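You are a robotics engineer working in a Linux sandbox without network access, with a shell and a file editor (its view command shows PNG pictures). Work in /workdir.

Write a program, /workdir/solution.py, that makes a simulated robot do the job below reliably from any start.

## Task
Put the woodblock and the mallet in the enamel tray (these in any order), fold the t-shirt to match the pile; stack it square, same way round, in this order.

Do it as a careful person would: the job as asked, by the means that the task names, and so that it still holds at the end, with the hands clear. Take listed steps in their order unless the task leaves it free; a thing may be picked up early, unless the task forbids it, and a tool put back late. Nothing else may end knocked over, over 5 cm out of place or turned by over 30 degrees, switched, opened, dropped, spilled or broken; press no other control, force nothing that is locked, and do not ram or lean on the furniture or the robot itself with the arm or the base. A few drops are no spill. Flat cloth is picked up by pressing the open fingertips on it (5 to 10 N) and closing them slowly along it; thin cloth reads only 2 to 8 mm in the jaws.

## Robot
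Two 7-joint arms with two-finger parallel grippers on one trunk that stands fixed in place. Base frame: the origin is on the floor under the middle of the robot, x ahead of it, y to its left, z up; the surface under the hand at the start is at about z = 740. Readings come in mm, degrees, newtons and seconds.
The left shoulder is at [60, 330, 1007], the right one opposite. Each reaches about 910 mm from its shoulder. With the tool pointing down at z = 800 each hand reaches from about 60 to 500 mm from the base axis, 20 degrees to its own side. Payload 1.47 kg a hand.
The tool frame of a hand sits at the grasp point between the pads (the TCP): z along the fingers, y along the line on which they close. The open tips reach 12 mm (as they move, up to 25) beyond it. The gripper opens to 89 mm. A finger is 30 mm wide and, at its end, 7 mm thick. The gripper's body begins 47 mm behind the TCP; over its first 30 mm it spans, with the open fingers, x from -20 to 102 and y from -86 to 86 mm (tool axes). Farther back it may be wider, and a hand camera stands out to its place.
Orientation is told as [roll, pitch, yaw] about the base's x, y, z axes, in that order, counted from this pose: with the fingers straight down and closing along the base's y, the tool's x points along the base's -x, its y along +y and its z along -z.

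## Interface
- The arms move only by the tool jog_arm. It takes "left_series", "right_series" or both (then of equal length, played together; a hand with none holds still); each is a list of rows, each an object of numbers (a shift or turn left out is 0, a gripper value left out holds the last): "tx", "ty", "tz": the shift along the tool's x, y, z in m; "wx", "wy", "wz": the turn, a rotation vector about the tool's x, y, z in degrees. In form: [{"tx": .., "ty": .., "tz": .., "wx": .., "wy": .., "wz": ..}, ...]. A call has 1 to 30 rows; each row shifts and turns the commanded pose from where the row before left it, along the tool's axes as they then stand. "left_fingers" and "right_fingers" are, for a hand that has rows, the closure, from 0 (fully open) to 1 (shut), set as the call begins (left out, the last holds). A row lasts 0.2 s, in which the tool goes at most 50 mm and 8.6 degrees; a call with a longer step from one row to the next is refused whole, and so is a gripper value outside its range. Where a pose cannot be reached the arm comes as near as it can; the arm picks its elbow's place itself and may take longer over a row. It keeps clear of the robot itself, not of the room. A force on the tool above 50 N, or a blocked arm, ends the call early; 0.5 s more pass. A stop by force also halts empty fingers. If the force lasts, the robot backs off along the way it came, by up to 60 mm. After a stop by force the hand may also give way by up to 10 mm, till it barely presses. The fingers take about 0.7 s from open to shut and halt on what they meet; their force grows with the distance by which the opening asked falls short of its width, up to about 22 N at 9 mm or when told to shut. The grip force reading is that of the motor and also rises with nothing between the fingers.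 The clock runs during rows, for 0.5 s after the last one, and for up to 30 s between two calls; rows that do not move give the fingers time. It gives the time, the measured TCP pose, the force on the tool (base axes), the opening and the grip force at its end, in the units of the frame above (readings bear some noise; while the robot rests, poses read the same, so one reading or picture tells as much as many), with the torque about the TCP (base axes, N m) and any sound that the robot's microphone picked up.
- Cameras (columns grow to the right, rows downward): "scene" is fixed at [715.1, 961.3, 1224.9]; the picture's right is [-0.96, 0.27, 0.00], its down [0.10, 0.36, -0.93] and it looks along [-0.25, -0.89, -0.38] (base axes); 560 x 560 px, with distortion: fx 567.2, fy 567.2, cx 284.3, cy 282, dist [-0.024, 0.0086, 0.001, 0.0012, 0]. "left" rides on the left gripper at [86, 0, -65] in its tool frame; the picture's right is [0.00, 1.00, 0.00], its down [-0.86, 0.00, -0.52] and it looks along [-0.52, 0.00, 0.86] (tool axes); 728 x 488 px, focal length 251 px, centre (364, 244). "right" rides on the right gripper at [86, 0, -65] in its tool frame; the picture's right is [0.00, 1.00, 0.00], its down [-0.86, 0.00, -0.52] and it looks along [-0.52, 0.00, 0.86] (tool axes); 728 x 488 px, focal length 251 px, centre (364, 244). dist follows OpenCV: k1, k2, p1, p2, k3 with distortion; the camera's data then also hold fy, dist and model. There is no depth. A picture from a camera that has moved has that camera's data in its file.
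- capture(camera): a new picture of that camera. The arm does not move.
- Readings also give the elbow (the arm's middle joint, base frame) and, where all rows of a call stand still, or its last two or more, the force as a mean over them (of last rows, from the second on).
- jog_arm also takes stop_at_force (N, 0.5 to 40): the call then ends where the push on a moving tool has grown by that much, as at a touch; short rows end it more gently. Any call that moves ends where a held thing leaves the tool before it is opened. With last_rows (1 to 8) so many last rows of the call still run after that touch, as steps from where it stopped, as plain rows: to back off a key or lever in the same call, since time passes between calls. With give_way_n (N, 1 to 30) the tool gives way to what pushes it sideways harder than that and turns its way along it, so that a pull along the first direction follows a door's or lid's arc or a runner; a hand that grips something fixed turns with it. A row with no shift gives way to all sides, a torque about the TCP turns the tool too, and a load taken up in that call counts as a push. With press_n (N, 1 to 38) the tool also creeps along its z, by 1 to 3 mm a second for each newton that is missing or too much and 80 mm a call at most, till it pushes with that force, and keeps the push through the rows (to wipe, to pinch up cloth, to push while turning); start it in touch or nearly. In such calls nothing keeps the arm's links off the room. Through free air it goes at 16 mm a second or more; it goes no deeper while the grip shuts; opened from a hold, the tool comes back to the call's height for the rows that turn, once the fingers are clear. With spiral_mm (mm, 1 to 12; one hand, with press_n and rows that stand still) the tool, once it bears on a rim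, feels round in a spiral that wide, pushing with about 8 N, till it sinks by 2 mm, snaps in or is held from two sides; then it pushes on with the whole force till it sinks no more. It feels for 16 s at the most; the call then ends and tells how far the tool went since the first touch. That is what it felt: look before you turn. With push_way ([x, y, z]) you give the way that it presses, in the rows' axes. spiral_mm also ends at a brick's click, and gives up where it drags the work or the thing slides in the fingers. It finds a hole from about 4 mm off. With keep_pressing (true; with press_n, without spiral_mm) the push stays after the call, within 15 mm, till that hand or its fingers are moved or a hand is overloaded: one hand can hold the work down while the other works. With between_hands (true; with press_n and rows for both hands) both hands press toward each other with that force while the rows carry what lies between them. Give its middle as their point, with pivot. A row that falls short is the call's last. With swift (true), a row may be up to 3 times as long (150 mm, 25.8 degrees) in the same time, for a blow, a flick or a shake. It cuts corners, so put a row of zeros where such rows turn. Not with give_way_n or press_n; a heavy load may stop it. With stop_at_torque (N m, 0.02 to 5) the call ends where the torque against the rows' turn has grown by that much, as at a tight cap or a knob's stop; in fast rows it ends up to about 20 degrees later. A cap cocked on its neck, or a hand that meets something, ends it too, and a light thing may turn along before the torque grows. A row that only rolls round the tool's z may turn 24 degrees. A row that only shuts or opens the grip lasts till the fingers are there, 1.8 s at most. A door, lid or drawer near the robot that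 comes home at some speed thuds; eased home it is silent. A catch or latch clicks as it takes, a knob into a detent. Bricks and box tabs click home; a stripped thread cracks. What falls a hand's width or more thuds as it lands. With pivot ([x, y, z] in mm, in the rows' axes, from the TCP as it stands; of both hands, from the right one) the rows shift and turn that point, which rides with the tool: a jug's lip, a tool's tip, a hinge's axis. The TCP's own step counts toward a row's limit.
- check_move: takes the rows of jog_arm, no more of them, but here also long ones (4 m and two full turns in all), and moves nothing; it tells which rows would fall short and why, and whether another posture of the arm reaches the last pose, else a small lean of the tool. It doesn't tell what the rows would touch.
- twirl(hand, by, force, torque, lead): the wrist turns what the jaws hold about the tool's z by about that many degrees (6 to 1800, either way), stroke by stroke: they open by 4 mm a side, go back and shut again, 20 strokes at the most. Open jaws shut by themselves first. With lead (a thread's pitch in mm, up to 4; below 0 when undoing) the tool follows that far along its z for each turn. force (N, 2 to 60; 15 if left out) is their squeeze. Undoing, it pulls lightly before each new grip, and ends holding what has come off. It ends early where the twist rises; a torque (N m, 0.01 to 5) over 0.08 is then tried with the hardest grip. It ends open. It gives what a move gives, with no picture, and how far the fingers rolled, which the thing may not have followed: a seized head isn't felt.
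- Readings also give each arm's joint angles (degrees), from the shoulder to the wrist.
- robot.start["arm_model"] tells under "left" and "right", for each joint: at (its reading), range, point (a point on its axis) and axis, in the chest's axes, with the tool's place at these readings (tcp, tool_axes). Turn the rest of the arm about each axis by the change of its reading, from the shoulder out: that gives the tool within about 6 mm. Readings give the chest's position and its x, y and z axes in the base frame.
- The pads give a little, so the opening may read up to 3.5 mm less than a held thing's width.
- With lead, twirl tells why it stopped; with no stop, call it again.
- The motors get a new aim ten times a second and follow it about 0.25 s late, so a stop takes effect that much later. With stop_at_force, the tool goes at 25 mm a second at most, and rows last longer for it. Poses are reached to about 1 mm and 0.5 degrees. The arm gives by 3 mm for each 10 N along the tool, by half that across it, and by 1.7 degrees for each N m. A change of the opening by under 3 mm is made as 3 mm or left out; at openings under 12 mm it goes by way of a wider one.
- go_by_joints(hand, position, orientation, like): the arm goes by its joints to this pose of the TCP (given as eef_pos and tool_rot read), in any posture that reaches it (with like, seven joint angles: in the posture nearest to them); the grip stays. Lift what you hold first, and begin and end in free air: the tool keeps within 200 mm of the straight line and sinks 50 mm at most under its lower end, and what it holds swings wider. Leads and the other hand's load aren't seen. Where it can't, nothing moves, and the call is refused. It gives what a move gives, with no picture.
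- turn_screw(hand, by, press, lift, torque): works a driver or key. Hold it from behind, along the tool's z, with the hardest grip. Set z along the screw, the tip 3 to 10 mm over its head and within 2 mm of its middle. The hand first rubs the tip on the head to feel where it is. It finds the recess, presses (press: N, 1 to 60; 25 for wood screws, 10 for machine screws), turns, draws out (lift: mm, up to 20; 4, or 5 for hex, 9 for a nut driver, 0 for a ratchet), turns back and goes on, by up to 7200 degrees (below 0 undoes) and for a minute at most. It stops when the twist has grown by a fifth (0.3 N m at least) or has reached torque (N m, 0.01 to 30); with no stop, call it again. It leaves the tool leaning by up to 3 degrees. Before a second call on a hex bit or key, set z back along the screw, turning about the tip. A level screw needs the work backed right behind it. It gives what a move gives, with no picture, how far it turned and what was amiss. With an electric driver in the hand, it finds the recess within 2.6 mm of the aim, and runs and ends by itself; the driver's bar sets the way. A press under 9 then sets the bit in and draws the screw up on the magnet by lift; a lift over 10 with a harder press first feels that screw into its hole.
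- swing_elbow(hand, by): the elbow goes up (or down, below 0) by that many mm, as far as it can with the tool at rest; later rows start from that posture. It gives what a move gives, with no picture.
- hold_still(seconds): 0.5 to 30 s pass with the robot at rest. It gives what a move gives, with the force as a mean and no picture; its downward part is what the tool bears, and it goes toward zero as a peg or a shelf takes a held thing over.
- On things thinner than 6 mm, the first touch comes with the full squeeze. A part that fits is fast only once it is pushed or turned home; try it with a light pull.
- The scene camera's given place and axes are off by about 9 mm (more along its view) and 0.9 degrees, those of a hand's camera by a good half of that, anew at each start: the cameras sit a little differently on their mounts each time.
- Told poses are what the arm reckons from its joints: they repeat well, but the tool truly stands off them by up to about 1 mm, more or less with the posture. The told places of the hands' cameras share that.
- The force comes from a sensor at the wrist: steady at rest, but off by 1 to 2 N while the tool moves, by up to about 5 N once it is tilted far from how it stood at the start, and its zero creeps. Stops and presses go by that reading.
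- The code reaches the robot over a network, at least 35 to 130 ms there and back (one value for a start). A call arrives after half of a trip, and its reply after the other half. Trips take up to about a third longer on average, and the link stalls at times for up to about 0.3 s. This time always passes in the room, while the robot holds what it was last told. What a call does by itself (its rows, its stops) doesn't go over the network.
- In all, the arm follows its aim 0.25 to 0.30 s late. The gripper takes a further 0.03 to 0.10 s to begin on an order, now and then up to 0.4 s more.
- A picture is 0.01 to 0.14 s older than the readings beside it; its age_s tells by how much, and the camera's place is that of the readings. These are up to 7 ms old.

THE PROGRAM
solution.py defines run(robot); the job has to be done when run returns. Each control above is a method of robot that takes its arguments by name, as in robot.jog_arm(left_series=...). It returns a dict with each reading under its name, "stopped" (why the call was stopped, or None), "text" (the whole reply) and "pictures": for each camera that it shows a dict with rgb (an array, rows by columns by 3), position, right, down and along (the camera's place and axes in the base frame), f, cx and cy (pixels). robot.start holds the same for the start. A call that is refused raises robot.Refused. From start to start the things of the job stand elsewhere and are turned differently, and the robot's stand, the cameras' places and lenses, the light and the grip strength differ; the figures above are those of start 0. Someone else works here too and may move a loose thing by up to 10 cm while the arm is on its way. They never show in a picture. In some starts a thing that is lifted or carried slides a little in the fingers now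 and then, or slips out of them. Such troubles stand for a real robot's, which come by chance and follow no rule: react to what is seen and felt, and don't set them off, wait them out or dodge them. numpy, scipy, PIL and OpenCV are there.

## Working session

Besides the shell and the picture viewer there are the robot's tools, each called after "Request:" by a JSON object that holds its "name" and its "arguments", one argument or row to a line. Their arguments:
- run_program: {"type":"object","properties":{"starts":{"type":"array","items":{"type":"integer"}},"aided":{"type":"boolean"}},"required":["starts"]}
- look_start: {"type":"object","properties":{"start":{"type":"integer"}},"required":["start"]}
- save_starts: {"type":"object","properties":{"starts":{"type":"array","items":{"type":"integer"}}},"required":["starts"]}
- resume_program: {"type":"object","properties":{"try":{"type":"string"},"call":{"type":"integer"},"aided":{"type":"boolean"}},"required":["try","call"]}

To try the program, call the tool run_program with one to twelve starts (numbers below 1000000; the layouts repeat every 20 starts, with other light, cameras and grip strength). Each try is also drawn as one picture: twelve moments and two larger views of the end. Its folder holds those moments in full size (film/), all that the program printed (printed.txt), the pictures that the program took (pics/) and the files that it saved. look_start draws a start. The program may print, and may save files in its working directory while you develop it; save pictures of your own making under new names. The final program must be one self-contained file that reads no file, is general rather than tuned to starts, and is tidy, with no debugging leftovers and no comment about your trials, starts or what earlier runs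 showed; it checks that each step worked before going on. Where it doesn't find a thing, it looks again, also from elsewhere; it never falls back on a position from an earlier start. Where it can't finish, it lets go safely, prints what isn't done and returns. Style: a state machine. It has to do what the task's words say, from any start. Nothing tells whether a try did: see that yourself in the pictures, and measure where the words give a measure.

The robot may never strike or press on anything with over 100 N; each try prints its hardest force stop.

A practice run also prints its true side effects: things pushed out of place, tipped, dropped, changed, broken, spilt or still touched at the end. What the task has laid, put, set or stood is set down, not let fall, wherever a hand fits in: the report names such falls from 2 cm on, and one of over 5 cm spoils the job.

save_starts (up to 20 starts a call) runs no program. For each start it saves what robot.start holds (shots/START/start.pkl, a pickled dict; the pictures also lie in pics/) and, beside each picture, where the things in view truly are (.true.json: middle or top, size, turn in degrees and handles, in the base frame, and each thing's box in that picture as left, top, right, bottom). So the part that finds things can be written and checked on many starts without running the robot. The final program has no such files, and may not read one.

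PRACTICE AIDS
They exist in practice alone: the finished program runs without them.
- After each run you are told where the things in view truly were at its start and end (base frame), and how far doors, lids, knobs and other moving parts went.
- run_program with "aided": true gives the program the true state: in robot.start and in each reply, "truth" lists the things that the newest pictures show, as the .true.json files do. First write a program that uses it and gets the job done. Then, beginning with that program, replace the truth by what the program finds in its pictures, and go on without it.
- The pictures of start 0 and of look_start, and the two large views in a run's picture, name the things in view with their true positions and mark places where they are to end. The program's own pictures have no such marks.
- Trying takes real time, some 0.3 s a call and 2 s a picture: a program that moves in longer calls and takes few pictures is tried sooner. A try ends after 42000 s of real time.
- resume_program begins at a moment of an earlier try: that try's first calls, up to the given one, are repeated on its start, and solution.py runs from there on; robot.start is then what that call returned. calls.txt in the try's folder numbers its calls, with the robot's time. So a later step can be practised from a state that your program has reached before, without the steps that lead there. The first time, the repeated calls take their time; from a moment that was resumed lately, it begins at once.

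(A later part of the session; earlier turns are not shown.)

Request:
{"name": "run_program", "arguments": {
  "starts": [240,241,242,244,245,246,248,251],
  "aided": true
}}

```text
start 240: the program ran to its end; ended at 351 s after 212 calls; force stops 0; side effects: none; picture: runs/024_start240/film.png
truly, at the start (base frame, mm): woodblock middle [381.0, 151.0, 765.0], turned -57.0 degrees; tray top [502.0, 377.0, 744.0], turned -100.0 degrees; mallet middle [620.0, 208.0, 760.0], turned -90.0 degrees; yellow t-shirt middle [538.0, -93.0, 771.0], its own corners (two of the hem, then the upper outer ends) [[615.0, -86.0, 741.0], [543.0, -96.0, 741.0], [487.0, 8.0, 741.0], [592.0, -168.0, 741.0]], the middle of its top edge [453.0, -69.0, 745.0], 21% lying open; enamel tray middle [502.0, 377.0, 752.0], turned -100.0 degrees
truly, at the end (base frame, mm): woodblock middle [453.0, 358.0, 769.0], turned -100.0 degrees; tray top [502.0, 377.0, 744.0], turned -100.0 degrees; mallet middle [508.0, 411.0, 764.0], turned -101.0 degrees; yellow t-shirt middle [531.0, -440.0, 795.0], its own corners (two of the hem, then the upper outer ends) [[576.0, -393.0, 789.0], [582.0, -453.0, 793.0], [523.0, -489.0, 797.0], [572.0, -391.0, 791.0]], the middle of its top edge [649.0, -416.0, 783.0], 30% lying open; enamel tray middle [502.0, 377.0, 752.0], turned -100.0 degrees; folded yellow t-shirt middle [540.0, -437.0, 771.0], turned -81.0 degrees; folded yellow t-shirt middle [551.0, -426.0, 750.0], turned -84.0 degrees
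done

start 241: the program ran to its end; ended at 395 s after 228 calls; force stops 0; side effects: none; picture: runs/024_start241/film.png
truly, at the start (base frame, mm): woodblock middle [319.0, 260.0, 765.0], turned -63.0 degrees; tray top [473.0, 467.0, 744.0], turned -68.0 degrees; mallet middle [529.0, 251.0, 760.0], turned 118.0 degrees; yellow t-shirt middle [488.0, 7.0, 771.0], its own corners (two of the hem, then the upper outer ends) [[565.0, 14.0, 741.0], [493.0, 4.0, 741.0], [437.0, 108.0, 741.0], [542.0, -68.0, 741.0]], the middle of its top edge [403.0, 31.0, 745.0], 21% lying open; enamel tray middle [473.0, 467.0, 752.0], turned -68.0 degrees; folded yellow t-shirt middle [439.0, -394.0, 771.0], turned -97.0 degrees
truly, at the end (base frame, mm): woodblock middle [525.0, 456.0, 769.0], turned -68.0 degrees; tray top [473.0, 467.0, 744.0], turned -68.0 degrees; mallet middle [462.0, 500.0, 764.0], turned 112.0 degrees; yellow t-shirt middle [424.0, -392.0, 795.0], its own corners (two of the hem, then the upper outer ends) [[509.0, -359.0, 791.0], [483.0, -415.0, 791.0], [401.0, -436.0, 795.0], [422.0, -322.0, 799.0]], the middle of its top edge [535.0, -422.0, 783.0], 29% lying open; enamel tray middle [473.0, 467.0, 752.0], turned -68.0 degrees; folded yellow t-shirt middle [439.0, -394.0, 771.0], turned -97.0 degrees; folded yellow t-shirt middle [448.0, -398.0, 750.0], turned -99.0 degrees
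done

start 242: the program ran to its end; ended at 485 s after 265 calls; force stops 0; side effects: none; picture: runs/024_start242/film.png
truly, at the start (base frame, mm): woodblock middle [330.0, 213.0, 765.0], turned 137.0 degrees; tray top [445.0, 386.0, 744.0], turned -93.0 degrees; mallet middle [609.0, 206.0, 760.0], turned 58.0 degrees; yellow t-shirt middle [488.0, -43.0, 771.0], its own corners (two of the hem, then the upper outer ends) [[565.0, -36.0, 741.0], [493.0, -46.0, 741.0], [437.0, 58.0, 741.0], [542.0, -118.0, 741.0]], the middle of its top edge [403.0, -19.0, 745.0], 21% lying open; enamel tray middle [445.0, 386.0, 752.0], turned -93.0 degrees; folded yellow t-shirt middle [428.0, -379.0, 771.0], turned -79.0 degrees; folded yellow t-shirt middle [438.0, -367.0, 750.0], turned -82.0 degrees
truly, at the end (base frame, mm): woodblock middle [484.0, 355.0, 769.0], turned 86.0 degrees; tray top [445.0, 386.0, 744.0], turned -93.0 degrees; mallet middle [447.0, 420.0, 764.0], turned 86.0 degrees; yellow t-shirt middle [432.0, -383.0, 792.0], its own corners (two of the hem, then the upper outer ends) [[497.0, -342.0, 795.0], [493.0, -395.0, 793.0], [425.0, -447.0, 791.0], [429.0, -340.0, 793.0]], the middle of its top edge [502.0, -373.0, 783.0], 29% lying open; enamel tray middle [445.0, 386.0, 752.0], turned -93.0 degrees; folded yellow t-shirt middle [428.0, -379.0, 771.0], turned -79.0 degrees; folded yellow t-shirt middle [438.0, -367.0, 750.0], turned -82.0 degrees
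the mallet has slid in the fingers
fold_half: too little cloth in the fingers
not done: stack it square on the pile

start 244: the program ran to its end; ended at 507 s after 284 calls; force stops 0; side effects: none; picture: runs/024_start244/film.png
truly, at the start (base frame, mm): woodblock middle [441.0, 156.0, 765.0], turned -122.0 degrees; tray top [479.0, 340.0, 744.0], turned -73.0 degrees; mallet middle [636.0, 159.0, 760.0], turned 67.0 degrees; yellow t-shirt middle [542.0, -67.0, 771.0], its own corners (two of the hem, then the upper outer ends) [[465.0, -74.0, 741.0], [537.0, -64.0, 741.0], [593.0, -168.0, 741.0], [488.0, 9.0, 741.0]], the middle of its top edge [627.0, -91.0, 745.0], 20% lying open; folded yellow t-shirt middle [489.0, -463.0, 771.0], turned -94.0 degrees; folded yellow t-shirt middle [499.0, -463.0, 750.0], turned -96.0 degrees; enamel tray middle [479.0, 340.0, 752.0], turned -73.0 degrees
truly, at the end (base frame, mm): woodblock middle [531.0, 325.0, 769.0], turned -74.0 degrees; tray top [479.0, 340.0, 744.0], turned -73.0 degrees; mallet middle [471.0, 373.0, 764.0], turned 108.0 degrees; yellow t-shirt middle [469.0, -475.0, 798.0], its own corners (two of the hem, then the upper outer ends) [[493.0, -426.0, 783.0], [497.0, -486.0, 797.0], [493.0, -540.0, 788.0], [520.0, -357.0, 757.0]], the middle of its top edge [526.0, -512.0, 784.0], 27% lying open; enamel tray middle [479.0, 340.0, 752.0], turned -73.0 degrees; folded yellow t-shirt middle [489.0, -463.0, 771.0], turned -94.0 degrees; folded yellow t-shirt middle [499.0, -463.0, 750.0], turned -96.0 degrees
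stack: too little cloth in the fingers
done

start 245: the program ran to its end; ended at 997 s after 603 calls; force stops 0; side effects: none; picture: runs/024_start245/film.png
truly, at the start (base frame, mm): woodblock middle [327.0, 236.0, 765.0], turned -157.0 degrees; tray top [365.0, 470.0, 744.0], turned -101.0 degrees; mallet middle [525.0, 239.0, 760.0], turned 74.0 degrees; yellow t-shirt middle [442.0, 33.0, 771.0], its own corners (two of the hem, then the upper outer ends) [[365.0, 26.0, 741.0], [437.0, 36.0, 741.0], [493.0, -68.0, 741.0], [388.0, 109.0, 741.0]], the middle of its top edge [527.0, 9.0, 745.0], 20% lying open; folded yellow t-shirt middle [364.0, -358.0, 771.0], turned -87.0 degrees; folded yellow t-shirt middle [375.0, -352.0, 750.0], turned -90.0 degrees; washing tub middle [674.0, -334.0, 782.0], turned -93.0 degrees; enamel tray middle [365.0, 470.0, 752.0], turned -101.0 degrees
truly, at the end (base frame, mm): woodblock middle [402.0, 432.0, 769.0], turned -102.0 degrees; tray top [365.0, 470.0, 744.0], turned -101.0 degrees; mallet middle [372.0, 503.0, 764.0], turned 78.0 degrees; yellow t-shirt middle [436.0, 74.0, 752.0], its own corners (two of the hem, then the upper outer ends) [[584.0, 146.0, 742.0], [402.0, 340.0, 744.0], [509.0, 60.0, 761.0], [426.0, -147.0, 758.0]], the middle of its top edge [460.0, -73.0, 742.0], 43% lying open; folded yellow t-shirt middle [364.0, -358.0, 771.0], turned -87.0 degrees; folded yellow t-shirt middle [375.0, -352.0, 750.0], turned -90.0 degrees; washing tub middle [674.0, -334.0, 782.0], turned -93.0 degrees
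fold_half: too little cloth in the fingers
fold_half: too little cloth in the fingers
fold_half: too little cloth in the fingers
not done: fold the t-shirt; stack it square on the pile

start 246: the program ran to its end; ended at 374 s after 227 calls; force stops 0; side effects: none; picture: runs/024_start246/film.png
truly, at the start (base frame, mm): woodblock middle [328.0, 285.0, 765.0], turned -99.0 degrees; tray top [376.0, 508.0, 744.0], turned -83.0 degrees; mallet middle [545.0, 320.0, 760.0], turned -128.0 degrees; yellow t-shirt middle [438.0, 57.0, 771.0], its own corners (two of the hem, then the upper outer ends) [[515.0, 64.0, 741.0], [443.0, 54.0, 741.0], [387.0, 158.0, 741.0], [492.0, -18.0, 741.0]], the middle of its top edge [353.0, 81.0, 745.0], 21% lying open; folded yellow t-shirt middle [400.0, -361.0, 771.0], turned -91.0 degrees; folded yellow t-shirt middle [410.0, -359.0, 750.0], turned -93.0 degrees; enamel tray middle [376.0, 508.0, 752.0], turned -83.0 degrees
truly, at the end (base frame, mm): woodblock middle [336.0, 476.0, 769.0], turned -84.0 degrees; tray top [376.0, 508.0, 744.0], turned -83.0 degrees; mallet middle [374.0, 542.0, 764.0], turned -84.0 degrees; yellow t-shirt middle [385.0, -356.0, 794.0], its own corners (two of the hem, then the upper outer ends) [[427.0, -332.0, 790.0], [416.0, -370.0, 795.0], [407.0, -435.0, 794.0], [425.0, -313.0, 791.0]], the middle of its top edge [513.0, -361.0, 783.0], 31% lying open; folded yellow t-shirt middle [400.0, -361.0, 771.0], turned -91.0 degrees; enamel tray middle [376.0, 508.0, 752.0], turned -83.0 degrees; folded yellow t-shirt middle [410.0, -359.0, 750.0], turned -93.0 degrees
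the mallet has slid in the fingers
put_away: the mallet slipped or caught on something
done

start 248: the program ran to its end; ended at 572 s after 338 calls; force stops 0; side effects: none; picture: runs/024_start248/film.png
truly, at the start (base frame, mm): woodblock middle [301.0, 141.0, 765.0], turned 91.0 degrees; tray top [420.0, 337.0, 744.0], turned -92.0 degrees; mallet middle [512.0, 154.0, 760.0], turned 127.0 degrees; yellow t-shirt middle [442.0, -67.0, 771.0], its own corners (two of the hem, then the upper outer ends) [[365.0, -74.0, 741.0], [437.0, -64.0, 741.0], [493.0, -168.0, 741.0], [388.0, 9.0, 741.0]], the middle of its top edge [527.0, -91.0, 745.0], 20% lying open; folded yellow t-shirt middle [393.0, -419.0, 771.0], turned -84.0 degrees; folded yellow t-shirt middle [405.0, -411.0, 750.0], turned -87.0 degrees; enamel tray middle [420.0, 337.0, 752.0], turned -92.0 degrees
truly, at the end (base frame, mm): woodblock middle [463.0, 305.0, 769.0], turned 88.0 degrees; tray top [420.0, 337.0, 744.0], turned -92.0 degrees; mallet middle [423.0, 368.0, 764.0], turned 87.0 degrees; yellow t-shirt middle [382.0, -412.0, 794.0], its own corners (two of the hem, then the upper outer ends) [[443.0, -376.0, 792.0], [429.0, -425.0, 793.0], [423.0, -449.0, 793.0], [424.0, -350.0, 791.0]], the middle of its top edge [492.0, -408.0, 783.0], 27% lying open; enamel tray middle [420.0, 337.0, 752.0], turned -92.0 degrees; folded yellow t-shirt middle [393.0, -419.0, 771.0], turned -84.0 degrees; folded yellow t-shirt middle [405.0, -411.0, 750.0], turned -87.0 degrees
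put_away: the mallet is not in the fingers
done

start 251: the program ran to its end; ended at 1009 s after 641 calls; force stops 0; side effects: none; picture: runs/024_start251/film.png
truly, at the start (base frame, mm): woodblock middle [283.0, 291.0, 765.0], turned 140.0 degrees; tray top [459.0, 484.0, 744.0], turned -93.0 degrees; mallet middle [419.0, 262.0, 760.0], turned -37.0 degrees; yellow t-shirt middle [438.0, 57.0, 771.0], its own corners (two of the hem, then the upper outer ends) [[515.0, 64.0, 741.0], [443.0, 54.0, 741.0], [387.0, 158.0, 741.0], [492.0, -18.0, 741.0]], the middle of its top edge [353.0, 81.0, 745.0], 21% lying open; enamel tray middle [459.0, 484.0, 752.0], turned -93.0 degrees; folded yellow t-shirt middle [397.0, -268.0, 771.0], turned -92.0 degrees; folded yellow t-shirt middle [407.0, -267.0, 750.0], turned -95.0 degrees
truly, at the end (base frame, mm): woodblock middle [412.0, 458.0, 769.0], turned 86.0 degrees; tray top [459.0, 484.0, 744.0], turned -93.0 degrees; mallet middle [461.0, 517.0, 764.0], turned -93.0 degrees; yellow t-shirt middle [469.0, 113.0, 747.0], its own corners (two of the hem, then the upper outer ends) [[401.0, -130.0, 751.0], [594.0, 70.0, 755.0], [414.0, 354.0, 748.0], [650.0, 19.0, 741.0]], the middle of its top edge [535.0, 254.0, 742.0], 58% lying open; folded yellow t-shirt middle [397.0, -268.0, 771.0], turned -92.0 degrees; folded yellow t-shirt middle [407.0, -267.0, 750.0], turned -95.0 degrees; washing tub middle [706.0, -275.0, 782.0], turned -100.0 degrees
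fold_half: too little cloth in the fingers
fold_half: too little cloth in the fingers
fold_half: too little cloth in the fingers
not done: fold the t-shirt; stack it square on the pile
```

```bash
cd /workdir; cp old/solution_023.py solution.py; md5sum solution.py
python3 dev/fin.py 024 300 | cut -c1-100
```

```text
9b555335f73f3be8f8fcf0bc0709a48a  solution.py
240 u -111 117 v -104 102 L 94 93 99 101 R -99 -104 -97 -94 size 228x203 fill 0.90 ['done']
241 u -116 106 v -104 103 L 100 97 95 86 R -100 -104 -101 -100 size 224x209 fill 0.89 ['done']
242 u -101 107 v -123 107 L 75 105 107 101 R -92 -108 -122 -109 size 233x206 fill 0.85 ['the mallet 
244 u -119 109 v -107 115 L 77 85 114 86 R -103 -106 -101 -98 size 222x220 fill 0.83 ['stack: too li
245 u -92 126 v -78 105 L 83 102 103 102 R -66 -75 -76 -76 size 219x184 fill 0.87 ['fold_half: too l
246 u -124 115 v -89 108 L 105 105 108 106 R -83 -88 -89 -88 size 240x198 fill 0.92 ['the mallet has
248 u -119 117 v -84 97 L 97 95 95 94 R -76 -81 -84 -84 size 239x182 fill 0.90 ['put_away: the malle
251 u -89 119 v -69 103 L 67 101 101 101 R -31 -67 -69 -68 size 209x174 fill 0.87 ['fold_half: too l
```

View /tmp/seq.png

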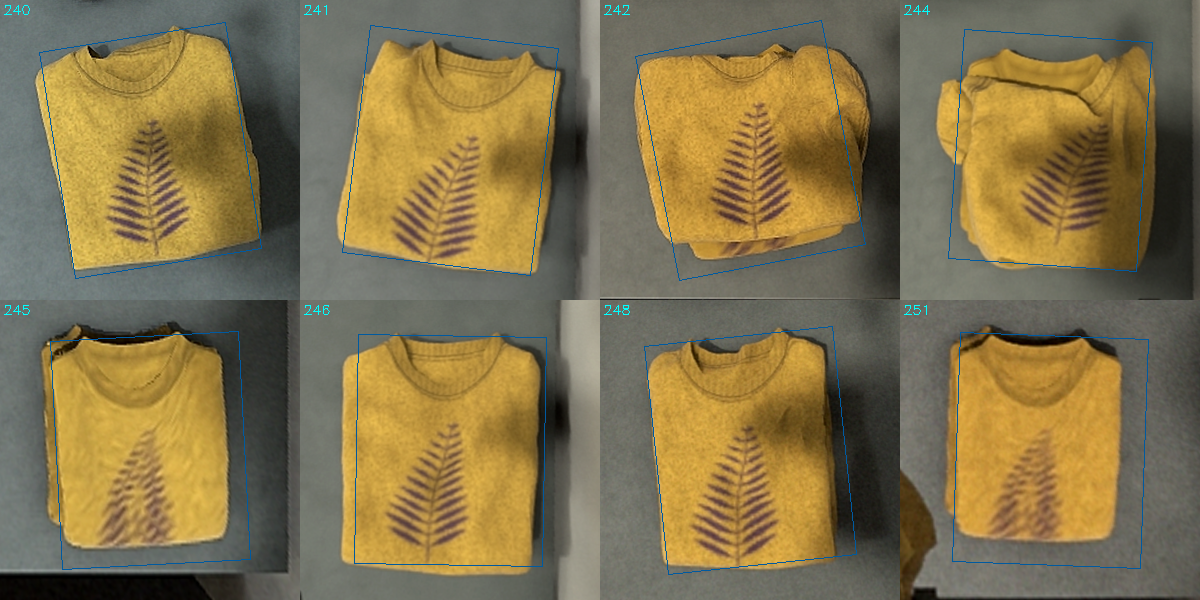

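```bash
cd /workdir && md5sum solution.py old/solution_023.py && python3 -m py_compile solution.py && echo compiled && wc -l solution.py && grep -nE "truth|open\(|pickle|imwrite|\.save\(" solution.py | head
```

```text
9b555335f73f3be8f8fcf0bc0709a48a  solution.py
9b555335f73f3be8f8fcf0bc0709a48a  old/solution_023.py
compiled
1179 solution.py
```

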